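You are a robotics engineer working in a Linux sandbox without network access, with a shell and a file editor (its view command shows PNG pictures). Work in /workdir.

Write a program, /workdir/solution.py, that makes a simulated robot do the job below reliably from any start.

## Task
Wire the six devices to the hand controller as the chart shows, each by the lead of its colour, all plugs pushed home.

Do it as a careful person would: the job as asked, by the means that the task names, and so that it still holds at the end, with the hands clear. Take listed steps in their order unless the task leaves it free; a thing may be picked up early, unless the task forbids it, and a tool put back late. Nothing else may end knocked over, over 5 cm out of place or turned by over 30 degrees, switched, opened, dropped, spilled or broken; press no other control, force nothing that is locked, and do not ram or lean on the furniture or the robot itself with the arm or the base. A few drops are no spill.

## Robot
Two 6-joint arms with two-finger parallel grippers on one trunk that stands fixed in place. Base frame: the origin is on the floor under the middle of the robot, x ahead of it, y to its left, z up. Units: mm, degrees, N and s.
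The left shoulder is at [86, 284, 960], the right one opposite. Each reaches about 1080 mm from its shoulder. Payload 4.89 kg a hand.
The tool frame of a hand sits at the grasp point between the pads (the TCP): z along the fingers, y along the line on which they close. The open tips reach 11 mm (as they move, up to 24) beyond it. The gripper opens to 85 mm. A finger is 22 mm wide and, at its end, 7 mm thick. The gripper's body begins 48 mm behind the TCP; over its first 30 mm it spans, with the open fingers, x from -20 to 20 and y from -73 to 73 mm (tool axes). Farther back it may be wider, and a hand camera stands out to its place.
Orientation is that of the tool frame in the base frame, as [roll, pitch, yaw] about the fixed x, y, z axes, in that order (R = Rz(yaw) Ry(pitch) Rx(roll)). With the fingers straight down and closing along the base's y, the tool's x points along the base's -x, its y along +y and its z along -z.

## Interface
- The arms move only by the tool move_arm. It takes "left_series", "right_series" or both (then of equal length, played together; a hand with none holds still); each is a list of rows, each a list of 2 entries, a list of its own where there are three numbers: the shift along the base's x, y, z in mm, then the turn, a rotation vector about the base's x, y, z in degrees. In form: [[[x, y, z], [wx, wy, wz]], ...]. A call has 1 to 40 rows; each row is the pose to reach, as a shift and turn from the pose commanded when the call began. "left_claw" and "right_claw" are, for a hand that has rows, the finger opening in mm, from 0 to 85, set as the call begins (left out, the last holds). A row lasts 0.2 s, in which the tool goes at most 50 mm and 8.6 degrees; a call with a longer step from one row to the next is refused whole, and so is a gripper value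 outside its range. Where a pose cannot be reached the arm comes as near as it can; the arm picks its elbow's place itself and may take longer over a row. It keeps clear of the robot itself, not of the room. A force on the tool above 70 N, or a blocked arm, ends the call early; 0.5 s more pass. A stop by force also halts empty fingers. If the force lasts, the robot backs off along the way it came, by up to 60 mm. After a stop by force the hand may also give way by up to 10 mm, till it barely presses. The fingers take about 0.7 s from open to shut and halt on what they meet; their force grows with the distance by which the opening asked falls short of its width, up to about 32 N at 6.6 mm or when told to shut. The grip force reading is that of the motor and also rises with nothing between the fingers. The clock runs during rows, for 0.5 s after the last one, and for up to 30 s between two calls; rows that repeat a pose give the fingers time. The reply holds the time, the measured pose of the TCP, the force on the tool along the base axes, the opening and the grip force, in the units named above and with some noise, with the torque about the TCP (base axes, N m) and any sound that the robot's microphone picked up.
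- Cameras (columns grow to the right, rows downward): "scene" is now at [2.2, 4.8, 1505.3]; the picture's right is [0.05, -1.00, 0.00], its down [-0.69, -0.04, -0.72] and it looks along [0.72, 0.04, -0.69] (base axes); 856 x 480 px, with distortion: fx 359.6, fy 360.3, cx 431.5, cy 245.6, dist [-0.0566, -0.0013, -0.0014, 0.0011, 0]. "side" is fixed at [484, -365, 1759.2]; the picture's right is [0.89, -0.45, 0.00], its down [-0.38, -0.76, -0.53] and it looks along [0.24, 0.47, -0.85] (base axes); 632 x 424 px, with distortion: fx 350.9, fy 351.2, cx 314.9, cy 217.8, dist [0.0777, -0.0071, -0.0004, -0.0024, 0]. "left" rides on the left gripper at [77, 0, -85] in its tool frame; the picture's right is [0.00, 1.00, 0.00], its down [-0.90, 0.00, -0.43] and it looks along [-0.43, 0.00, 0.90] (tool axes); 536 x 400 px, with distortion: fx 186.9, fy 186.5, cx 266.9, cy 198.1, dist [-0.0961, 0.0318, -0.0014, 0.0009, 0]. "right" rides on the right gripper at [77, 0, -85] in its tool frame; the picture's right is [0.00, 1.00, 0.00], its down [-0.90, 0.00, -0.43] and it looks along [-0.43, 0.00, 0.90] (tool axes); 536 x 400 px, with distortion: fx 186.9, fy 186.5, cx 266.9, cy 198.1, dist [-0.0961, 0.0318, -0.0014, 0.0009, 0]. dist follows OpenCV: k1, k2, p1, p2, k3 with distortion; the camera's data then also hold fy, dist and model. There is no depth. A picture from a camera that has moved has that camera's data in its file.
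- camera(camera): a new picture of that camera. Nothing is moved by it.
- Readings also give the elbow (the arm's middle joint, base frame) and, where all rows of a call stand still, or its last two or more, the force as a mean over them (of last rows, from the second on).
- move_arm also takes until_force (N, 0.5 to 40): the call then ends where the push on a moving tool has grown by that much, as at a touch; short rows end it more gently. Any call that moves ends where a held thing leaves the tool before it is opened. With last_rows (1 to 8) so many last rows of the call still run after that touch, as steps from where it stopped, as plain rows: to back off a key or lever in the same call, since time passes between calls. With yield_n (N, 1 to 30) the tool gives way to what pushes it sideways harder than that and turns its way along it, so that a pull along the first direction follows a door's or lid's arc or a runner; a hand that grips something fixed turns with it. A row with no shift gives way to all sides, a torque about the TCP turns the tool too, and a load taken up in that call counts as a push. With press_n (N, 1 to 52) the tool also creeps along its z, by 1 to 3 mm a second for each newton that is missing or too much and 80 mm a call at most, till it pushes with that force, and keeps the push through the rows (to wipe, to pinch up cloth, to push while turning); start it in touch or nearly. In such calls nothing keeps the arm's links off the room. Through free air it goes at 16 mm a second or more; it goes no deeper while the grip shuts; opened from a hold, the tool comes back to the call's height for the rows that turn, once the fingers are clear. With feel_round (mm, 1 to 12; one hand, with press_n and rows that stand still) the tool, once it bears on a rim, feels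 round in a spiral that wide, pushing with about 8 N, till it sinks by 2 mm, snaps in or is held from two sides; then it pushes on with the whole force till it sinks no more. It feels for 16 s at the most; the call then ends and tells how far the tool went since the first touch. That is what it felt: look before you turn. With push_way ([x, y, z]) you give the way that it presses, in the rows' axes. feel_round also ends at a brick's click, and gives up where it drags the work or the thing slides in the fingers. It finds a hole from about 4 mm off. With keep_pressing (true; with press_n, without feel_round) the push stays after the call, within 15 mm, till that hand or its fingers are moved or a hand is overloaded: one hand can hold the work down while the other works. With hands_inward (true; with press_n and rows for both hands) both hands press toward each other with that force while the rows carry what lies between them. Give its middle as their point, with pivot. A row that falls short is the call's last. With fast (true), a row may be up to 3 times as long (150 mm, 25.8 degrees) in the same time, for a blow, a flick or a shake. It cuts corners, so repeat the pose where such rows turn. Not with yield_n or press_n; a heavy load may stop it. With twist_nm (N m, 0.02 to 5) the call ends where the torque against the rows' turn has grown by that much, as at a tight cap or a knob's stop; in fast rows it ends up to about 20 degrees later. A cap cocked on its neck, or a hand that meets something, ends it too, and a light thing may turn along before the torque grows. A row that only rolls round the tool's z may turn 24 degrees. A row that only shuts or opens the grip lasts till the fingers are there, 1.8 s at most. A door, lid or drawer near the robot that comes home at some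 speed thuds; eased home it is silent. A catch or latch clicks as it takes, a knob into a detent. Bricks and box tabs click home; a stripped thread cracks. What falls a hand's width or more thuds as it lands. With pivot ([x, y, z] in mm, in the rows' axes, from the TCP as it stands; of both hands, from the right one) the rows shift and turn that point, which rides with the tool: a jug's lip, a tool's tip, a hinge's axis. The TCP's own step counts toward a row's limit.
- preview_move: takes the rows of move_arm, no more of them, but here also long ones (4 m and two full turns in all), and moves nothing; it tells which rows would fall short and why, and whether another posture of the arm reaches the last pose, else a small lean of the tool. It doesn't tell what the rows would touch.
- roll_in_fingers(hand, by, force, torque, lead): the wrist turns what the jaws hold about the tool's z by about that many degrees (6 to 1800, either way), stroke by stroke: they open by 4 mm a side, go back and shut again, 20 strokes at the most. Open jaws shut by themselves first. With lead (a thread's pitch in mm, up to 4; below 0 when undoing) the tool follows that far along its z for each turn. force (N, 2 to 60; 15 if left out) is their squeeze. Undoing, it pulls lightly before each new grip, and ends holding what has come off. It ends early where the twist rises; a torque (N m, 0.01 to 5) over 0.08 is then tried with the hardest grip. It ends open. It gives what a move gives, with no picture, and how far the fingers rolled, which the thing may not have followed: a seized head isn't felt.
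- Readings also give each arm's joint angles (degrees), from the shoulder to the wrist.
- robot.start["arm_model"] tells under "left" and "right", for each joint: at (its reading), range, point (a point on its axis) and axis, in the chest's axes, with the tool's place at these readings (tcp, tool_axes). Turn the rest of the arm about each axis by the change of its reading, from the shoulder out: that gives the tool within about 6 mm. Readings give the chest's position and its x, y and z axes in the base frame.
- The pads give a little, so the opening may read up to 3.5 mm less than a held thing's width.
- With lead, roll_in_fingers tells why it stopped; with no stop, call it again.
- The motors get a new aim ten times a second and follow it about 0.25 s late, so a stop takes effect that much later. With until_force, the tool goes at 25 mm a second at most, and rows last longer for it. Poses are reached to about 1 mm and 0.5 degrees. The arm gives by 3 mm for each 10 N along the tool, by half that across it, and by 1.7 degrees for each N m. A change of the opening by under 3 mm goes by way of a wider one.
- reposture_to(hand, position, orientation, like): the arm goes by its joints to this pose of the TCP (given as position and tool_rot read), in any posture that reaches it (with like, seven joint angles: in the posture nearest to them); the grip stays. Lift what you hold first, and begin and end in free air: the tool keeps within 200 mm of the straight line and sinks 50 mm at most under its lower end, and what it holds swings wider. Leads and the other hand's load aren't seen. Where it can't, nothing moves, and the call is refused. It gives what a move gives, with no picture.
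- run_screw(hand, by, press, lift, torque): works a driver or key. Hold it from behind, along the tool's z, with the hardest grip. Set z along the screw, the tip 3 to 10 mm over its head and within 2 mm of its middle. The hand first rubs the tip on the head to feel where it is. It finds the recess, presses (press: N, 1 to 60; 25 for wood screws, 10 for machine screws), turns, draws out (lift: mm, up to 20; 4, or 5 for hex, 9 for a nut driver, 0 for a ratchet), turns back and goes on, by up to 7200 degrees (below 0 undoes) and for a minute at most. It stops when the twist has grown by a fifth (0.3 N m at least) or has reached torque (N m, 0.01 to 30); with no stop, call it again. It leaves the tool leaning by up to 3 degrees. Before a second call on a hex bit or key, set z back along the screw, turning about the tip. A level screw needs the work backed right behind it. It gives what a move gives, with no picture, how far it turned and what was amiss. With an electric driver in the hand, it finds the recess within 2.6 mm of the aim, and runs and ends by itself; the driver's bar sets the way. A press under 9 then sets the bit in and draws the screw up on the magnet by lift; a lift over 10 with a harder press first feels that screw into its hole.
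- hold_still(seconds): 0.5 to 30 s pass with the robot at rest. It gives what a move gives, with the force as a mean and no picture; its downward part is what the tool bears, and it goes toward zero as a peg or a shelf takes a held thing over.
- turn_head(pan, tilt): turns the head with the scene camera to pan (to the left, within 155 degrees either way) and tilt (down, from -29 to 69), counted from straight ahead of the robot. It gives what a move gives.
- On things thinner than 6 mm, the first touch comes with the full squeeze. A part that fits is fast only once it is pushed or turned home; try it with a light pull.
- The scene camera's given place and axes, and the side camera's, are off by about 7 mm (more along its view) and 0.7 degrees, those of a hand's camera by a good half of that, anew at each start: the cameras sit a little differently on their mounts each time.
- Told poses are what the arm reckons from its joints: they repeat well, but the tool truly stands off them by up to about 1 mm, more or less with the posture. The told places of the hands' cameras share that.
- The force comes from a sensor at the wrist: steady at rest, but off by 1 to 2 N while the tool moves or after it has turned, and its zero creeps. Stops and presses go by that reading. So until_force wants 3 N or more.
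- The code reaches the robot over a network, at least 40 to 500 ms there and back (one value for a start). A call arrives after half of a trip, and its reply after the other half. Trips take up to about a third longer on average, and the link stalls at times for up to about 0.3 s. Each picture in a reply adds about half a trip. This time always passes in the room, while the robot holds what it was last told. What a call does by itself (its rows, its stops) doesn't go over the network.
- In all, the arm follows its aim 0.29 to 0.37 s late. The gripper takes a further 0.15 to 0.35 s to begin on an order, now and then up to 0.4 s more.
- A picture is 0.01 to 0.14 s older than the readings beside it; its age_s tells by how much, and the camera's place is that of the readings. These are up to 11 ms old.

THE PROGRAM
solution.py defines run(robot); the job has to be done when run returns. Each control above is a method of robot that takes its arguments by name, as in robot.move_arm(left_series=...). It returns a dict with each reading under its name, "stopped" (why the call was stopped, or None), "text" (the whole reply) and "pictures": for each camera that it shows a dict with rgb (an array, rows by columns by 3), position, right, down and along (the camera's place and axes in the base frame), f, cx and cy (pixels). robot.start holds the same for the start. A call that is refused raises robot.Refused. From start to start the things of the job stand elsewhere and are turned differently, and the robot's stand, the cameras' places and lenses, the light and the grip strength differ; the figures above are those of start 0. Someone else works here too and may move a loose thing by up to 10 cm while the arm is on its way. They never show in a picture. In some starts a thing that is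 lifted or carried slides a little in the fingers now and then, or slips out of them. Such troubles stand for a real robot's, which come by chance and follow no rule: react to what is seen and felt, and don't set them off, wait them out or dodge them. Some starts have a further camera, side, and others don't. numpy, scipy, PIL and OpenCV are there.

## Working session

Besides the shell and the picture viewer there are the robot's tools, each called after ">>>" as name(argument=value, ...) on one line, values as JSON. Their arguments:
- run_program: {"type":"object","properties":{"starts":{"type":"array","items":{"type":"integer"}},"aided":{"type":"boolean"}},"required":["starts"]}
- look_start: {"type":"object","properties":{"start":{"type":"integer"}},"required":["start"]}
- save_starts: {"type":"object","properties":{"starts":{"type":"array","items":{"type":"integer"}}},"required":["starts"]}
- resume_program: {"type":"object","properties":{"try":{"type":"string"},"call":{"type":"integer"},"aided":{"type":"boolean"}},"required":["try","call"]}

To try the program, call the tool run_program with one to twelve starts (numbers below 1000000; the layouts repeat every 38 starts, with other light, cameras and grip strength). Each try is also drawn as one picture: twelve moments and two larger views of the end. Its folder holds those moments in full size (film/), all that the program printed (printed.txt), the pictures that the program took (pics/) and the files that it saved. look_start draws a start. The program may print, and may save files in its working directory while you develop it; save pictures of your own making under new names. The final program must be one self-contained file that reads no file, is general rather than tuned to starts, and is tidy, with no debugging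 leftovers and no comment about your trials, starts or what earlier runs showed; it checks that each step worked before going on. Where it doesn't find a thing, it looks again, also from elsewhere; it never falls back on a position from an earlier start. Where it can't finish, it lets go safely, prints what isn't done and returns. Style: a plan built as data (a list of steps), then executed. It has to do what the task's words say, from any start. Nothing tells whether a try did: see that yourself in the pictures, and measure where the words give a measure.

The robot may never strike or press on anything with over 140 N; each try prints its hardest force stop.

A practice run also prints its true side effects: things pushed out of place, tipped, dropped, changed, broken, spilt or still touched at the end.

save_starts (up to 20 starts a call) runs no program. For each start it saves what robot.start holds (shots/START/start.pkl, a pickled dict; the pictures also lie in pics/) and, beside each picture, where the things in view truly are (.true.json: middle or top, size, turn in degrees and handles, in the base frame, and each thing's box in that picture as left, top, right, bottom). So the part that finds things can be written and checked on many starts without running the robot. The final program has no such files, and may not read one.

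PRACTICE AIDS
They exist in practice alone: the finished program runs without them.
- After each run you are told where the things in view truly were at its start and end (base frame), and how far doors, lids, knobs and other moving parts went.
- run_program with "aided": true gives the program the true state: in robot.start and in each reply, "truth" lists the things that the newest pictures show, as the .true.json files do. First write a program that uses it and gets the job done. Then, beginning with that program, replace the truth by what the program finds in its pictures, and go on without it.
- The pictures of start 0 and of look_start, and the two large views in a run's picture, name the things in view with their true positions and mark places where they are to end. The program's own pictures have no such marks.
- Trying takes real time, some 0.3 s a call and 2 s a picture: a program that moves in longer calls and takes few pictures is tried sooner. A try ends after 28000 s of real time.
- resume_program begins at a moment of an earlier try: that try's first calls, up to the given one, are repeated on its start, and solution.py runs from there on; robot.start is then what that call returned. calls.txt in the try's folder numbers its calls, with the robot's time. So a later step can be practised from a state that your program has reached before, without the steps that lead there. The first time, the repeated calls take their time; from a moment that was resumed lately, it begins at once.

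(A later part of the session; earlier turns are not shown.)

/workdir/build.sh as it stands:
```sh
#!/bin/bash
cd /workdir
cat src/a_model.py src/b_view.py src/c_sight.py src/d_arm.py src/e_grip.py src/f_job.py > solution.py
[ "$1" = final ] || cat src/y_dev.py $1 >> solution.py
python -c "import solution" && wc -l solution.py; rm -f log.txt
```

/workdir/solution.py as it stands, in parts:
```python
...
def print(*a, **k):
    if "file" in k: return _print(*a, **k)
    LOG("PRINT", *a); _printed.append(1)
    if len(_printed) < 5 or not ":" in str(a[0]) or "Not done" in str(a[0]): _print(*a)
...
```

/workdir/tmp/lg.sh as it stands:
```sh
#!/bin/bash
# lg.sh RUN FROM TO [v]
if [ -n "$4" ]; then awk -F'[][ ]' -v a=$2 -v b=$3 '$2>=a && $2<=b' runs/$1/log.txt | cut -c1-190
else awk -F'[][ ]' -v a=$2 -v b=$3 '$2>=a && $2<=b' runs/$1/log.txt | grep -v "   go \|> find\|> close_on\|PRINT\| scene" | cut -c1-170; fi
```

>>> run_program(starts=[241,249,242,255,244,239], aided=true)

```text
start 241: the program ran to its end; ended at 929 s after 363 calls; force stops 0; side effects: none; picture: runs/036_start241/film.png
truly, at the start (base frame, mm): yellow lead middle [704.0, -489.0, 742.0]; yellow plug middle [789.0, -461.0, 746.0], turned -84.0 degrees; yellow plug middle [848.0, -489.0, 746.0], turned -84.0 degrees; blue lead middle [702.0, 95.0, 742.0]; blue plug middle [791.0, 111.0, 747.0], turned -67.0 degrees; blue plug middle [828.0, 164.0, 747.0], turned -67.0 degrees; white lead middle [718.0, 411.0, 742.0]; white plug middle [798.0, 373.0, 745.0], turned -103.0 degrees; white plug middle [859.0, 393.0, 745.0], turned -103.0 degrees; black lead middle [838.0, -421.0, 742.0]; black plug middle [923.0, -399.0, 745.0], turned -89.0 degrees; black plug middle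 [979.0, -432.0, 745.0], turned -89.0 degrees; green lead middle [821.0, 307.0, 742.0]; green plug middle [910.0, 288.0, 746.0], turned -90.0 degrees; green plug middle [964.0, 323.0, 746.0], turned -90.0 degrees; red lead middle [736.0, -608.0, 742.0]
truly, at the end (base frame, mm): yellow lead middle [772.0, 15.0, 779.0]; yellow plug middle [827.0, -77.0, 772.0], turned -90.0 degrees; yellow plug middle [891.0, 90.0, 825.0], turned -96.0 degrees; blue lead middle [754.0, 33.0, 770.0]; blue plug middle [827.0, 14.0, 772.0], turned -90.0 degrees; blue plug middle [891.0, 13.0, 825.0], turned -90.0 degrees; white lead middle [771.0, -115.0, 775.0]; white plug middle [888.0, -63.0, 825.0], turned -90.0 degrees; white plug middle [824.0, -169.0, 772.0], turned -90.0 degrees; black lead middle [751.0, -96.0, 775.0]; black plug middle [824.0, -31.0, 772.0], turned -90.0 degrees; black plug middle [888.0, -138.0, 825.0], turned -90.0 degrees; green lead middle [768.0, -246.0, 772.0]; green plug middle [891.0, -214.0, 825.0], turned -90.0 degrees; green plug middle [827.0, -215.0, 772.0], turned -122.0 degrees; red lead middle [756.0, -220.0, 776.0]
All twelve plugs are home.
clock 928.3 calls 363

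start 249: the program ran to its end; ended at 879 s after 366 calls; force stops 0; side effects: none; picture: runs/036_start249/film.png
truly, at the start (base frame, mm): yellow lead middle [874.0, -423.0, 742.0]; yellow plug middle [956.0, -381.0, 746.0], turned -123.0 degrees; yellow plug middle [984.0, -440.0, 746.0], turned -123.0 degrees; blue lead middle [724.0, 113.0, 743.0]; blue plug middle [806.0, 148.0, 747.0], turned -54.0 degrees; blue plug middle [831.0, 208.0, 747.0], turned -54.0 degrees; white lead middle [683.0, 328.0, 742.0]; white plug middle [771.0, 340.0, 745.0], turned -70.0 degrees; white plug middle [810.0, 391.0, 745.0], turned -70.0 degrees; black lead middle [735.0, -352.0, 742.0]; black plug middle [824.0, -350.0, 745.0], turned -102.0 degrees; black plug middle [870.0, -394.0, 745.0], turned -102.0 degrees; green lead middle [883.0, 317.0, 742.0]; green plug middle [969.0, 289.0, 746.0], turned -96.0 degrees; green plug middle [1027.0, 317.0, 746.0], turned -96.0 degrees; red lead middle [725.0, -555.0, 742.0]
truly, at the end (base frame, mm): yellow lead middle [814.0, -24.0, 792.0]; yellow plug middle [891.0, 90.0, 825.0], turned -90.0 degrees; yellow plug middle [827.0, -77.0, 772.0], turned -90.0 degrees; blue lead middle [753.0, 34.0, 772.0]; blue plug middle [827.0, 15.0, 772.0], turned -90.0 degrees; blue plug middle [890.0, 14.0, 825.0], turned -90.0 degrees; white lead middle [781.0, -73.0, 781.0]; white plug middle [888.0, -63.0, 825.0], turned -90.0 degrees; white plug middle [824.0, -169.0, 772.0], turned -90.0 degrees; black lead middle [779.0, -123.0, 775.0]; black plug middle [888.0, -138.0, 827.0], turned -90.0 degrees; black plug middle [824.0, -31.0, 772.0], turned -90.0 degrees; green lead middle [776.0, -258.0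, 774.0]; green plug middle [891.0, -214.0, 825.0], turned -90.0 degrees; green plug middle [827.0, -215.0, 772.0], turned -91.0 degrees; red lead middle [757.0, -216.0, 772.0]
All twelve plugs are home.
clock 878.5 calls 366

start 242: the program ran to its end; ended at 955 s after 347 calls; force stops 0; side effects: none; picture: runs/036_start242/film.png
truly, at the start (base frame, mm): yellow lead middle [706.0, -555.0, 743.0]; yellow plug middle [781.0, -508.0, 746.0], turned -71.0 degrees; yellow plug middle [848.0, -525.0, 746.0], turned -76.0 degrees; blue lead middle [806.0, 184.0, 743.0]; blue plug middle [885.0, 141.0, 747.0], turned -106.0 degrees; blue plug middle [947.0, 159.0, 747.0], turned -106.0 degrees; white lead middle [875.0, 349.0, 742.0]; white plug middle [942.0, 290.0, 745.0], turned -119.0 degrees; white plug middle [1006.0, 294.0, 745.0], turned -119.0 degrees; black lead middle [782.0, -501.0, 742.0]; black plug middle [848.0, -449.0, 745.0], turned -71.0 degrees; black plug middle [921.0, -458.0, 745.0], turned -66.0 degrees; green lead middle [677.0, 296.0, 742.0]; green plug middle [748.0, 240.0, 746.0], turned -116.0 degrees; green plug middle [812.0, 246.0, 746.0], turned -116.0 degrees; red lead middle [854.0, -579.0, 742.0]
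truly, at the end (base frame, mm): yellow lead middle [718.0, -37.0, 777.0]; yellow plug middle [777.0, -127.0, 772.0], turned -90.0 degrees; yellow plug middle [841.0, 40.0, 825.0], turned -90.0 degrees; blue lead middle [704.0, -14.0, 772.0]; blue plug middle [776.0, -36.0, 772.0], turned -90.0 degrees; blue plug middle [841.0, -37.0, 825.0], turned -90.0 degrees; white lead middle [721.0, -167.0, 775.0]; white plug middle [838.0, -113.0, 825.0], turned -90.0 degrees; white plug middle [774.0, -219.0, 772.0], turned -90.0 degrees; black lead middle [701.0, -148.0, 776.0]; black plug middle [774.0, -81.0, 772.0], turned -90.0 degrees; black plug middle [838.0, -188.0, 826.0], turned -90.0 degrees; green lead middle [716.0, -300.0, 775.0]; green plug middle [777.0, -265.0, 772.0], turned -90.0 degrees; green plug middle [841.0, -264.0, 825.0], turned -90.0 degrees; red lead middle [708.0, -264.0, 774.0]
All twelve plugs are home.
clock 954.6 calls 347

start 255: the program ran to its end; ended at 942 s after 381 calls; force stops 0; side effects: none; picture: runs/036_start255/film.png
truly, at the start (base frame, mm): yellow lead middle [836.0, -449.0, 742.0]; yellow plug middle [931.0, -435.0, 746.0], turned -122.0 degrees; yellow plug middle [959.0, -493.0, 746.0], turned -122.0 degrees; blue lead middle [732.0, 162.0, 743.0]; blue plug middle [820.0, 145.0, 747.0], turned -88.0 degrees; blue plug middle [874.0, 180.0, 747.0], turned -88.0 degrees; white lead middle [850.0, 367.0, 742.0]; white plug middle [911.0, 304.0, 745.0], turned -123.0 degrees; white plug middle [976.0, 303.0, 745.0], turned -123.0 degrees; black lead middle [630.0, -436.0, 742.0]; black plug middle [709.0, -398.0, 745.0], turned -77.0 degrees; black plug middle [771.0, -418.0, 745.0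], turned -77.0 degrees; green lead middle [692.0, 270.0, 742.0]; green plug middle [771.0, 226.0, 746.0], turned -107.0 degrees; green plug middle [833.0, 242.0, 746.0], turned -107.0 degrees; red lead middle [663.0, -628.0, 742.0]
truly, at the end (base frame, mm): yellow lead middle [736.0, -63.0, 780.0]; yellow plug middle [841.0, 40.0, 825.0], turned -90.0 degrees; yellow plug middle [777.0, -127.0, 772.0], turned -90.0 degrees; blue lead middle [705.0, -12.0, 771.0]; blue plug middle [776.0, -35.0, 772.0], turned -90.0 degrees; blue plug middle [841.0, -36.0, 825.0], turned -90.0 degrees; white lead middle [732.0, -127.0, 783.0]; white plug middle [838.0, -112.0, 825.0], turned -90.0 degrees; white plug middle [774.0, -219.0, 772.0], turned -90.0 degrees; black lead middle [701.0, -147.0, 775.0]; black plug middle [775.0, -81.0, 772.0], turned -90.0 degrees; black plug middle [838.0, -188.0, 826.0], turned -90.0 degrees; green lead middle [701.0, -272.0, 776.0]; green plug middle [777.0, -265.0, 772.0], turned -90.0 degrees; green plug middle [841.0, -264.0, 825.0], turned -90.0 degrees; red lead middle [705.0, -266.0, 777.0]
All twelve plugs are home.
clock 941.3 calls 381

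start 244: the program ran to its end; ended at 892 s after 375 calls; force stops 0; side effects: none; picture: runs/036_start244/film.png
truly, at the start (base frame, mm): yellow lead middle [856.0, -366.0, 744.0]; yellow plug middle [936.0, -315.0, 746.0], turned -89.0 degrees; yellow plug middle [992.0, -348.0, 746.0], turned -89.0 degrees; blue lead middle [670.0, 143.0, 742.0]; blue plug middle [758.0, 162.0, 747.0], turned -65.0 degrees; blue plug middle [793.0, 215.0, 747.0], turned -65.0 degrees; white lead middle [716.0, 467.0, 742.0]; white plug middle [794.0, 427.0, 745.0], turned -104.0 degrees; white plug middle [856.0, 447.0, 745.0], turned -104.0 degrees; black lead middle [676.0, -279.0, 742.0]; black plug middle [763.0, -291.0, 745.0], turned -111.0 degrees; black plug middle [802.0, -343.0, 745.0], turned -111.0 degrees; green lead middle [859.0, 330.0, 742.0]; green plug middle [947.0, 307.0, 746.0], turned -92.0 degrees; green plug middle [1003.0, 339.0, 746.0], turned -92.0 degrees; red lead middle [919.0, -424.0, 742.0]
truly, at the end (base frame, mm): yellow lead middle [766.0, 65.0, 784.0]; yellow plug middle [827.0, -27.0, 772.0], turned -90.0 degrees; yellow plug middle [891.0, 140.0, 825.0], turned -90.0 degrees; blue lead middle [753.0, 83.0, 772.0]; blue plug middle [827.0, 65.0, 772.0], turned -90.0 degrees; blue plug middle [891.0, 64.0, 825.0], turned -90.0 degrees; white lead middle [771.0, -67.0, 773.0]; white plug middle [888.0, -12.0, 824.0], turned -89.0 degrees; white plug middle [824.0, -119.0, 772.0], turned -90.0 degrees; black lead middle [751.0, -46.0, 775.0]; black plug middle [824.0, 19.0, 772.0], turned -90.0 degrees; black plug middle [888.0, -88.0, 825.0], turned -90.0 degrees; green lead middle [767.0, -195.0, 771.0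]; green plug middle [891.0, -165.0, 825.0], turned -89.0 degrees; green plug middle [827.0, -165.0, 772.0], turned -35.0 degrees; red lead middle [756.0, -166.0, 772.0]
All twelve plugs are home.
clock 891.5 calls 375

start 239: the program ran to its end; ended at 983 s after 416 calls; force stops 0; side effects: none; picture: runs/036_start239/film.png
truly, at the start (base frame, mm): yellow lead middle [864.0, -561.0, 742.0]; yellow plug middle [928.0, -497.0, 746.0], turned -58.0 degrees; yellow plug middle [992.0, -496.0, 746.0], turned -58.0 degrees; blue lead middle [821.0, 190.0, 743.0]; blue plug middle [908.0, 212.0, 747.0], turned -63.0 degrees; blue plug middle [942.0, 268.0, 747.0], turned -63.0 degrees; white lead middle [633.0, 316.0, 742.0]; white plug middle [719.0, 334.0, 745.0], turned -66.0 degrees; white plug middle [755.0, 387.0, 745.0], turned -66.0 degrees; black lead middle [780.0, -444.0, 742.0]; black plug middle [864.0, -417.0, 745.0], turned -85.0 degrees; black plug middle [921.0, -446.0, 745.0], turned -85.0 degrees; green lead middle [677.0, 263.0, 742.0]; green plug middle [767.0, 258.0, 746.0], turned -81.0 degrees; green plug middle [816.0, 300.0, 746.0], turned -81.0 degrees; red lead middle [615.0, -550.0, 741.0]
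truly, at the end (base frame, mm): yellow lead middle [726.0, -1.0, 780.0]; yellow plug middle [777.0, -77.0, 772.0], turned -90.0 degrees; yellow plug middle [841.0, 90.0, 825.0], turned -90.0 degrees; blue lead middle [712.0, -19.0, 783.0]; blue plug middle [777.0, 15.0, 772.0], turned -90.0 degrees; blue plug middle [840.0, 14.0, 825.0], turned 90.0 degrees; white lead middle [718.0, -83.0, 780.0]; white plug middle [838.0, -63.0, 825.0], turned -90.0 degrees; white plug middle [774.0, -169.0, 772.0], turned -90.0 degrees; black lead middle [701.0, -91.0, 773.0]; black plug middle [774.0, -31.0, 772.0], turned -90.0 degrees; black plug middle [838.0, -138.0, 825.0], turned -90.0 degrees; green lead middle [715.0, -257.0, 779.0]; green plug middle [777.0, -215.0, 772.0], turned -90.0 degrees; green plug middle [841.0, -214.0, 825.0], turned -95.0 degrees; red lead middle [707.0, -220.0, 777.0]
RING LIGHT: the plug did not go home in RING LIGHT
the yellow lead to RING LIGHT: the grip on the yellow plug reads 15.3 mm
RING LIGHT: the plug did not go home in RING LIGHT
All twelve plugs are home.
clock 983.0 calls 416
```

```bash
cd /workdir && tmp/lg.sh 036_start241 50 112 | grep -v "   pic\|   true" | cut -c1-140; n=$(grep "!!" runs/036_start239/log.txt | head -1 | awk -F'[][ ]' '{print $2+0}'); tmp/lg.sh 036_start239 $((n-24)) $((n+60)) v | grep -v "scene\|PRINT\|> find" | cut -c1-160
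```

```text
[050 82] == fill TOUCH 0
[053 90] < find [<green [122.0, 423.7, 6.0] y1 s0.88>, <green [67.2, 389.2, 6.0] y0 s0.89>]
[053 90] > examine <left l20 c1.5> <green [122.0, 423.7, 6.0] y1 s0.88>
[055 92] < examine [<green [121.4, 423.8, 6.0] y0 s1.05>, ]
[059 101] < close_on <left l20 c1.5>
[059 101] > put_down  <left l20 c1.5> TOUCH False
[059 101] < best_spot <green [-70.0, 0.0, 6.0] y-90 s0.00>
[059 101] > hoist <left l20 c1.5> <green [-70.0, 0.0, 6.0] y-90 s0.00> [-70.0, 235.0, 0.0]
[064 136] > lay <left l20 c1.5> <green [-70.0, 0.0, 6.0] y-90 s0.00>
[069 145] == fill TOUCH 1
[072 151] < find [<green [-76.0, -0.9, 6.0] y-91 s0.83>, <green [-80.1, 286.3, 6.0] y135 s0.87>]
[073 156] > examine <right l20 c1.5> <green [-76.0, -0.9, 6.0] y-91 s0.83>
[075 161] < examine [<green [-75.4, -0.2, 6.0] y-91 s1.02>, ]
[079 170] < close_on <right l20 c1.6>
[079 170] > hoist <right l20 c1.6> <green [-15.0, -115.0, 32.0] y0 s0.00> [-60.0, -390.0, 0.0]
[086 210] > insert <right l20 c1.6> TOUCH 0
[093 227] < is_fast True
[096 230] == fill TOUCH READER 0
[099 235] < find [<green [-96.2, -381.2, 6.0] y-56 s0.88>]
[099 235] > examine <right l20 c1.5> <green [-96.2, -381.2, 6.0] y-56 s0.88>
[101 239] < examine [<green [-97.0, -381.2, 6.0] y-56 s1.01>, ]
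[105 248] < close_on <right l20 c4.7>
[105 248] > insert <right l20 c4.7> TOUCH READER 0
[162 386]    go r <[-15.7, 22.6, 31.4] y-0 l20> F [-0.1, -0.1, -1.0] w 12.0 {'until_force': 12} the force on the tool ch
[162 386] < is_fast True
[163 388]    go r <[-15.7, 23.5, 31.5] y-0 l20> F [-0.1, -0.3, -0.2] w 25.2 {'claw': 25.0} 
[164 389] == fill RING LIGHT 0
[167 393]    pic right <[-59.5, -251.9, 174.9] y0 l5> w 84.9
[167 393]       true yellow [-74.4, -272.3, 8.1] -69.9
[167 393] < find [<yellow [-73.6, -272.1, 6.0] y-73 s0.93>]
[167 393] > examine <right l20 c1.5> <yellow [-73.6, -272.1, 6.0] y-73 s0.93>
[168 398]    go r <[-74.5, -270.9, 64.7] y-73 l20> F [0.2, -2.0, 4.9] w 26.4 {'claw': 26} 
[169 398]    pic right <[-74.5, -270.9, 64.7] y-73 l20> w 26.4
[169 398]       true yellow [-74.4, -272.3, 8.1] -69.9
[169 398] < examine [<yellow [-74.2, -272.4, 6.0] y-68 s1.01>, ]
[169 398] > close_on <right l20 c1.5> <yellow [-74.2, -272.4, 6.0] y-68 s1.01>
[171 403]    go r <[-74.5, -271.3, 5.1] y-68 l20> F [0.4, 0.2, 0.3] w 26.1 {'until_force': 7} 
[172 405]    go r <[-74.5, -271.3, 5.1] y-68 l20> F [0.7, 0.0, -0.1] w 14.1 {'claw': 14.5} 
[173 406]    go r <[-74.5, -271.3, 5.1] y-68 l20> F [0.4, -0.1, 0.2] w 12.0 {'claw': 0} 
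[173 406] < close_on <right l20 c1.3>
[173 406] > insert <right l20 c1.3> RING LIGHT 0
[177 420]    go r <[26.5, 189.6, 84.1] y-0 l20> F [-0.7, 2.2, -4.7] w 12.0 {} 
[178 422]    go r <[35.4, 190.0, 84.3] y0 l20> F [-1.7, 0.4, -0.6] w 12.0 {'until_force': 17.0} the force on the tool ch
[179 429]    go r <[39.9, 189.7, 88.3] y0 l18> F [-1.9, -0.6, 0.2] w 12.0 {'feel_round': 5, 'press_n': 17.0} it sank and bears again,
[180 431]    go r <[42.2, 190.0, 85.9] y0 l22> F [-15.5, -3.6, 0.8] w 12.0 {'press_n': 17.0} 
[181 432]    go r <[42.7, 190.2, 84.4] y-0 l26> F [-18.7, -4.9, 2.4] w 12.0 {'press_n': 17.0} 
[182 434]    go r <[43.4, 189.9, 83.1] y0 l29> F [-17.1, -4.8, 2.1] w 12.0 {'press_n': 17.0} 
[183 436]    go r <[43.6, 190.1, 85.9] y-0 l20> F [-16.6, -4.1, 1.4] w 12.0 {'press_n': 17.0} 
[184 437]    go r <[43.6, 190.2, 86.3] y-0 l17> F [-14.4, -4.0, -1.3] w 12.0 {'press_n': 17.0} 
[185 438]    go r <[43.8, 189.8, 86.6] y0 l14> F [-14.9, -3.7, -3.5] w 12.0 {'press_n': 17.0} 
[185 438] > draw_out <right l20 c1.3> RING LIGHT
[186 442]    go r <[22.6, 190.0, 87.1] y0 l20> F [0.7, -0.3, -0.4] w 12.0 {} 
[186 442] !! insert the plug did not go home in RING LIGHT
[186 442] > put_down  <right l20 c1.3> RING LIGHT
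[186 442] < best_spot <yellow [-85.0, -240.0, 6.0] y-70 s0.00>
[188 449] > lay <right l20 c1.3> <yellow [-85.0, -240.0, 6.0] y-70 s0.00>
[190 453]    go r <[-85.1, -239.1, 5.3] y-70 l20> F [-0.2, 0.3, 0.2] w 12.0 {'until_force': 6} 
[191 455]    go r <[-85.1, -239.2, 5.3] y-70 l20> F [-0.4, 0.2, 0.2] w 25.2 {'claw': 25.0} 
[193 456] == fill RING LIGHT 1
[196 461]    pic right <[-60.5, -239.4, 175.0] y0 l5> w 85.2
[196 461]       true yellow [-87.2, -238.2, 11.1] -77.9
[196 461] < find [<yellow [-87.4, -237.5, 6.0] y-76 s0.91>]
[196 461] > examine <right l20 c1.5> <yellow [-87.4, -237.5, 6.0] y-76 s0.91>
[197 467]    go r <[-87.2, -236.9, 64.5] y-76 l20> F [-0.1, 0.4, 1.0] w 26.4 {'claw': 26} 
[198 467]    pic right <[-87.2, -236.9, 64.5] y-76 l20> w 26.4
[198 467]       true yellow [-87.2, -238.2, 11.1] -77.9
[198 467] < examine [<yellow [-88.4, -239.0, 6.0] y-69 s1.00>, ]
[198 467] > close_on <right l20 c1.5> <yellow [-88.4, -239.0, 6.0] y-69 s1.00>
[200 472]    go r <[-88.6, -238.4, 5.1] y-69 l20> F [-0.0, 0.1, 0.0] w 26.4 {'until_force': 7} 
[201 473]    go r <[-88.7, -238.4, 5.2] y-69 l20> F [0.2, 0.1, 0.2] w 15.3 {'claw': 14.5} 
[202 475]    go r <[-88.7, -238.4, 5.2] y-69 l20> F [0.1, 0.0, 0.0] w 15.3 {'claw': 0} 
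[202 475] !! close_on the grip on the yellow plug reads 15.3 mm
[203 475] > let_go 
[204 476]    go r <[-88.7, -238.4, 5.2] y-69 l20> F [0.1, -0.2, 0.0] w 27.9 {'claw': 28.3} 
[204 476] == fill RING LIGHT 2
[207 482]    pic right <[-60.1, -237.2, 174.7] y0 l5> w 84.9
[207 482]       true yellow [-88.2, -239.2, 11.1] -77.9
[207 482] < find [<yellow [-88.4, -237.9, 6.0] y-76 s0.91>]
[207 482] > examine <right l20 c1.5> <yellow [-88.4, -237.9, 6.0] y-76 s0.91>
[208 488]    go r <[-88.3, -236.7, 64.6] y-76 l20> F [0.3, -0.2, 0.5] w 26.4 {'claw': 26} 
[209 488]    pic right <[-88.3, -236.7, 64.6] y-76 l20> w 26.4
[209 488]       true yellow [-88.2, -239.2, 11.1] -77.9
[209 488] < examine [<yellow [-89.3, -239.4, 6.0] y-70 s1.00>, ]
[209 488] > close_on <right l20 c1.5> <yellow [-89.3, -239.4, 6.0] y-70 s1.00>
[211 492]    go r <[-89.7, -238.3, 5.7] y-70 l20> F [-0.1, -0.1, 0.2] w 26.4 {'until_force': 7} 
[212 494]    go r <[-89.6, -238.3, 5.8] y-70 l20> F [-0.1, -0.0, 0.5] w 15.3 {'claw': 14.5} 
[213 496]    go r <[-89.7, -238.3, 5.2] y-70 l20> F [-0.1, -0.2, 0.1] w 12.0 {'claw': 0} 
[213 496] < close_on <right l20 c1.4>
[213 496] > insert <right l20 c1.4> RING LIGHT 0
[217 509]    go r <[26.9, 190.0, 84.3] y0 l20> F [-0.3, 1.7, -5.2] w 12.0 {} 
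[218 512]    go r <[36.1, 190.1, 84.1] y-0 l20> F [-1.9, -0.0, 0.0] w 12.0 {'until_force': 17.0} the force on the tool ch
[219 529]    go r <[40.2, 189.9, 88.4] y-1 l18> F [-12.8, -4.2, -1.8] w 12.0 {'feel_round': 5, 'press_n': 17.0} 
[220 530]    go r <[40.6, 189.9, 86.3] y0 l23> F [-19.1, -5.7, -2.0] w 12.0 {'press_n': 17.0} 
[221 532]    go r <[41.8, 190.0, 84.5] y0 l26> F [-13.7, -4.2, -1.3] w 12.0 {'press_n': 17.0} 
[222 533]    go r <[43.2, 190.0, 83.1] y-0 l29> F [-15.8, -6.3, -1.1] w 12.0 {'press_n': 17.0} 
[223 535]    go r <[43.5, 189.5, 86.6] y0 l20> F [-16.1, -5.9, -2.5] w 12.0 {'press_n': 17.0} 
[224 536]    go r <[43.3, 190.0, 87.7] y-0 l17> F [-15.4, -5.9, -3.4] w 12.0 {'press_n': 17.0} 
[225 538]    go r <[43.5, 190.0, 88.9] y0 l14> F [-16.9, -3.4, -3.6] w 12.0 {'press_n': 17.0} 
[225 538] > draw_out <right l20 c1.4> RING LIGHT
[226 541]    go r <[22.3, 190.5, 87.8] y0 l20> F [0.5, 0.3, 0.1] w 12.0 {} 
[226 541] !! insert the plug did not go home in RING LIGHT
[226 541] > put_down  <right l20 c1.4> RING LIGHT
[226 541] < best_spot <yellow [-115.0, -255.0, 6.0] y-70 s0.00>
[228 548] > lay <right l20 c1.4> <yellow [-115.0, -255.0, 6.0] y-70 s0.00>
[230 552]    go r <[-114.7, -254.0, 5.7] y-70 l20> F [-0.5, 0.2, 0.1] w 12.0 {'until_force': 6} 
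[231 554]    go r <[-114.7, -254.0, 5.8] y-70 l20> F [-0.3, 0.1, 0.0] w 24.9 {'claw': 25.0} 
[233 555] == fill RING LIGHT 3
[236 561]    pic right <[-60.5, -255.1, 174.2] y0 l5> w 85.2
[236 561] < find [<yellow [-114.8, -248.2, 6.0] y-90 s0.94>]
[236 561] > examine <right l20 c1.5> <yellow [-114.8, -248.2, 6.0] y-90 s0.94>
[237 566]    go r <[-114.6, -247.6, 65.3] y-90 l20> F [0.2, -0.4, 0.6] w 25.5 {'claw': 26} 
[238 566]    pic right <[-114.6, -247.6, 65.3] y-90 l20> w 25.5
[238 566]       true yellow [-114.8, -248.3, 6.1] -89.9
[238 566] < examine [<yellow [-114.8, -247.3, 6.0] y-90 s0.99>, ]
[238 566] > close_on <right l20 c4.5> <yellow [-114.8, -247.3, 6.0] y-90 s0.99>
[240 571]    go r <[-115.0, -246.1, 8.3] y-90 l20> F [0.1, 0.2, -0.1] w 25.5 {'until_force': 7} 
[241 573]    go r <[-115.0, -246.2, 8.3] y-90 l20> F [-0.3, 0.4, 0.0] w 14.7 {'claw': 14.5} 
[242 574]    go r <[-115.0, -246.2, 8.4] y-90 l20> F [-0.2, 0.1, -0.1] w 12.0 {'claw': 0} 
[242 574] < close_on <right l20 c4.6>
[242 574] > insert <right l20 c4.6> RING LIGHT 25
[246 588]    go r <[27.0, 189.9, 87.1] y0 l20> F [-0.0, 2.3, -5.9] w 12.0 {} 
```

```bash
cd /workdir && cp -r src old/src_v7 && ./build.sh final && awk 'length>120' solution.py; python -m pyflakes solution.py 2>&1 | head; grep -n -i "open(\|pickle\|truth\|LOG\|start[0-9]\|trial\|earlier\|TODO\|debug" solution.py; python - <<'EOF'
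import ast,re
src=open('/workdir/solution.py').read(); t=ast.parse(src)
names=[n.name for n in ast.walk(t) if isinstance(n,(ast.FunctionDef,ast.ClassDef))]+[x.id for n in t.body if isinstance(n,ast.Assign) for tt in n.targets for x in ast.walk(tt) if isinstance(x,ast.Name)]
print('unused:',[n for n in set(names) if len(re.findall(r'\b'+n+r'\b',src))<2])
EOF
sed -n '/^# -* the job$/,/def let_go/p' solution.py | sed -n '128,300p'
```

```text
1377 solution.py
python3.13: No module named pyflakes
194:    relative = np.log(rgb / np.median(seen[seen.min(axis=1) > 0], axis=0))
291:        own = np.log(TINTS[colour]) - np.log(TINTS[colour]).mean()
296:    level = np.log(view.sample(view.rgb.astype(np.float32) + 10, top)) @ own
423:            weight = bare * (abs(np.log(small / level)) < tolerance)
unused: ['run']
            self.side[colour] = self.arm_for(found).side
        side = self.side[colour]

        def merit(plug):
            """A lead lies out best from the plug from which it curls toward its own side of the table."""
            curl = sum(other.centre - plug.centre for other in found) @ turn(plug.yaw)[:, 1] * side
            crowding = sights[id(plug)].crowding(plug.centre, plug.yaw, plug.shape.width, self.loose_colours())
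            return plug.score + 0.2 * (curl > 0) - crowding - 0.4 * plug.is_under(found) - 0.25 * self.missed(plug)

        found = sorted(found, key=merit, reverse=True)
        self.overview = sights[id(found[0])]
        return found

    # -------- choosing

    def arm_for(self, plugs):
        """The arm that is to lay out the lead with these plugs: the nearer one, if that reaches the first socket."""
        goal, y = seated_plug(self.open_sockets(plugs[0].colour)[0]), sum(plug.centre[1] for plug in plugs)
        return max(self.arms.values(), key=lambda arm: (any(Grip(arm, a).suits(goal) for a in LEANS), arm.side * y))

    def grips(self, plug, socket=None, margin=0.0):
        """The grips that can take up this plug, best first; with a socket, also put it in there."""
        arms = sorted(self.arms.values(), key=lambda arm: -arm.side * plug.centre[1])
        if not self.anchor(plug.colour):
            arms = [arm for arm in arms if arm.side == self.side[plug.colour]] if socket else arms[:1]
        leans = LEANS if socket else LEANS + (0, -12)
        for reverse in (False,) if socket else (False, True):
            for lean, arm in itertools.product(leans, arms):
                grip = Grip(arm, lean, reverse)
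                if (socket is None or grip.suits(seated_plug(socket))) and grip.suits(plug, margin):
                    yield grip

    def best_spot(self, spots, penalty, usable):
        """Of these poses for a plug, the usable one with most room and least penalty."""
        colour = spots[0].colour
        room = self.overview.room([other for other in self.loose_colours() if other != colour])
        loops = [sorted(SOCKETS[socket][1] for socket in CHART[other])
                 for other in CHART if not self.open_sockets(other)]

        def cost(spot):
            places = np.array([spot.along(d) for d in (-35, -22, -10, 0, 12, 25)])
            apart = min([max(low - y, y - high) for low, high in loops for y in places[:, 1]], default=99)
            return penalty(spot) - min(on_map(room, places).min(), 28) - min(apart, 80) / 2

        spot = next(filter(usable, sorted(spots, key=cost)), None)
        if spot is None:
            raise Setback(f"there is no place to lay the {colour} plug")
        return spot

    # -------- acting

    def take(self, grip, plug):
        """Look closely at the plug and close the hand on it; returns the grip as it was made."""
        self.use(grip.arm)
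        self.misses[plug.colour].append(plug.centre)
        plug, sight = grip.examine(plug)
        if sight.crowding(plug.centre, plug.yaw, plug.shape.width, CHART) > 0.06:
            grip = replace(grip, clearance=4.5)
        if not grip.suits(plug, margin=-1.5):
            raise Setback(f"the {plug.colour} plug can't be gripped as it lies")
        try:
            grip = grip.close_on(plug)
        except Blocked:
            self.misses[plug.colour].append(plug.centre)
            raise
        self.misses[plug.colour].pop()
        return grip

    def lay_out(self, grip, goal, landing):
        """Hoist a loose lead, which untwists it, and let its other plug come down at the landing."""
        colour = goal.colour
        self.last_seen[colour], self.misses[colour], self.moves[colour] = [landing], [], 0
        self.layings[colour] += 1
        grip.hoist(goal, landing)

    def plug_in(self, grip, socket):
        """Seat the held plug, or else lay it down again."""
        plug = seated_plug(socket)
        try:
            if not self.anchor(plug.colour):
                x = LANDING_X[self.layings[plug.colour] % len(LANDING_X)]
                self.lay_out(grip, plug, np.array([x, plug.centre[1] + SPAN * grip.arm.side, 0]))
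            grip.insert(socket, SWERVES[self.failures[socket] % len(SWERVES)])
        except Setback as setback:
            self.failures[socket] += 1
            if not grip.holds(plug.colour):
                raise
            print(f"{socket}: {setback}")
            self.put_down(grip, socket)
        else:
            self.seated.add(socket)

    def put_down(self, grip, socket, doubled=False):
        """Lay the held plug on clear table, its cable stretched, so that a hand can take it to the socket.

        A lead that may be held doubled is laid before the rig, where its other plug is in reach too.
        """
        colour = COLOUR_OF[socket]
        anchor = self.anchor(colour)
        side = self.side[colour] if anchor else grip.arm.side

        def spots(xs, ys, yaws):
            return [Plug(colour, np.array([x, side * y, SHAPES[colour].height / 2]), side * yaw)
                    for x, y, yaw in itertools.product(xs, ys, yaws)]

        def usable(spot):
            return grip.suits(spot) and any(self.grips(spot, socket, 10))

        def strain(spot):
            reach = np.linalg.norm(spot.tail - seated_plug(anchor).tail)
            return (max(reach - SPAN, 0) + abs(reach - 240) / 5 + abs(spot.yaw - 70 * side) / 6
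                    + abs(spot.centre[0] - LANDING_X[0]) / 8)

        if anchor:
            spot = self.best_spot(spots((-115, -100, -85, -70), range(-90, 400, 15), (35, 70, 100)), strain, usable)
            grip.carry(spot)
            self.last_seen[colour] = [spot.centre]
        else:
            beside = [] if doubled else spots((130, 160), range(320, 510, 15), (0,))
            before = spots((-85, -70), range(0, 240, 15), (-90,))
            spot = self.best_spot(beside + before, lambda spot: -spot.centre[0] / 10, usable)
            grip.back_away()
            self.lay_out(grip, spot, spot.along(40 - SPAN) * (1, 1, 0))
            self.last_seen[colour].append(spot.centre)
        grip.lay(spot)

    def drag(self, plug, socket):
        """Draw a plug that can't be gripped into the open by its cable."""
        self.overview = self.look_at(plug.tail)
        arm, colours = self.working, self.loose_colours()
        holds = [Pose(np.r_[place[:2], 0.8], wrap(2 * yaw) / 2) for place, yaw in self.overview.cable(plug)]
        holds = [hold for hold in holds[3:] if arm.can_take(hold, PINCH, 3)][:8]
        if not holds:
            raise Setback(f"neither the {plug.colour} plug nor its cable can be gripped")
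        hold = min(holds, key=lambda hold: self.overview.crowding(hold.tip, hold.yaw, 10, colours))
        spots = [replace(plug, centre=plug.centre + (x, y, 0))
                 for x in range(-150, 61, 15) for y in range(-90, 91, 15) if np.hypot(x, y) > 40]

        def usable(spot):
            end = hold.moved(spot.centre - plug.centre)
            way = np.linspace(plug.centre, spot.centre, 6)
            return (min(end.tip[0], spot.centre[0]) > -140 and abs(spot.centre[1]) < 560
                    and rig_distance(way).min() > min(rig_distance(plug.centre) - 1, 15)
                    and arm.can_take(end, PINCH) and any(self.grips(spot, socket, 10)))

        spot = self.best_spot(spots, lambda spot: distance(spot.centre, plug.centre) / 6, usable)
        arm.travel(hold.at_height(25), claw=PINCH)
        arm.go(hold, step=3, settle=2, until_force=5)
        arm.go(claw=0, settle=4)
        if not 1.5 < arm.opening < 5.5:
            raise Setback(f"the grip on the {plug.colour} cable reads {arm.opening:.1f} mm")
        end = hold.moved(spot.centre - plug.centre)
        arm.go(hold.moved(Z * 8), end.moved(Z * 8), end.moved(Z), step=8, until_force=SNAG)
        arm.go(claw=PINCH, settle=3)
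        self.last_seen[plug.colour] = [spot.centre]

    def grip_seated(self, socket, gap=0.0):
        """Close a hand on the plug in this socket, the hand from its lead's side if that reaches."""
        plug = seated_plug(socket, gap)
        grip = min(self.grips(plug, socket), key=lambda grip: grip.arm.side != self.side[plug.colour], default=None)
        if grip is None:
            raise Setback(f"no hand reaches the plug in {socket}")
        self.use(grip.arm).travel(grip.pose_for(plug).at_height(CARRY + 20), claw=plug.shape.width + 14)
        return grip.close_on(plug)

    def start_over(self, colour, lost):
        """Take a half-finished lead out and lay it out anew.

        It then begins at its other socket, unless its cable would hang over its port from there.
        A loose plug that is lost time and again may ride on the seated one: then the lead is laid down.
        """
        anchor, (port, device) = self.anchor(colour), CHART[colour]
        first = port if abs(SOCKETS[port][1] - SOCKETS[device][1]) < 50 else self.open_sockets(colour)[0]
```

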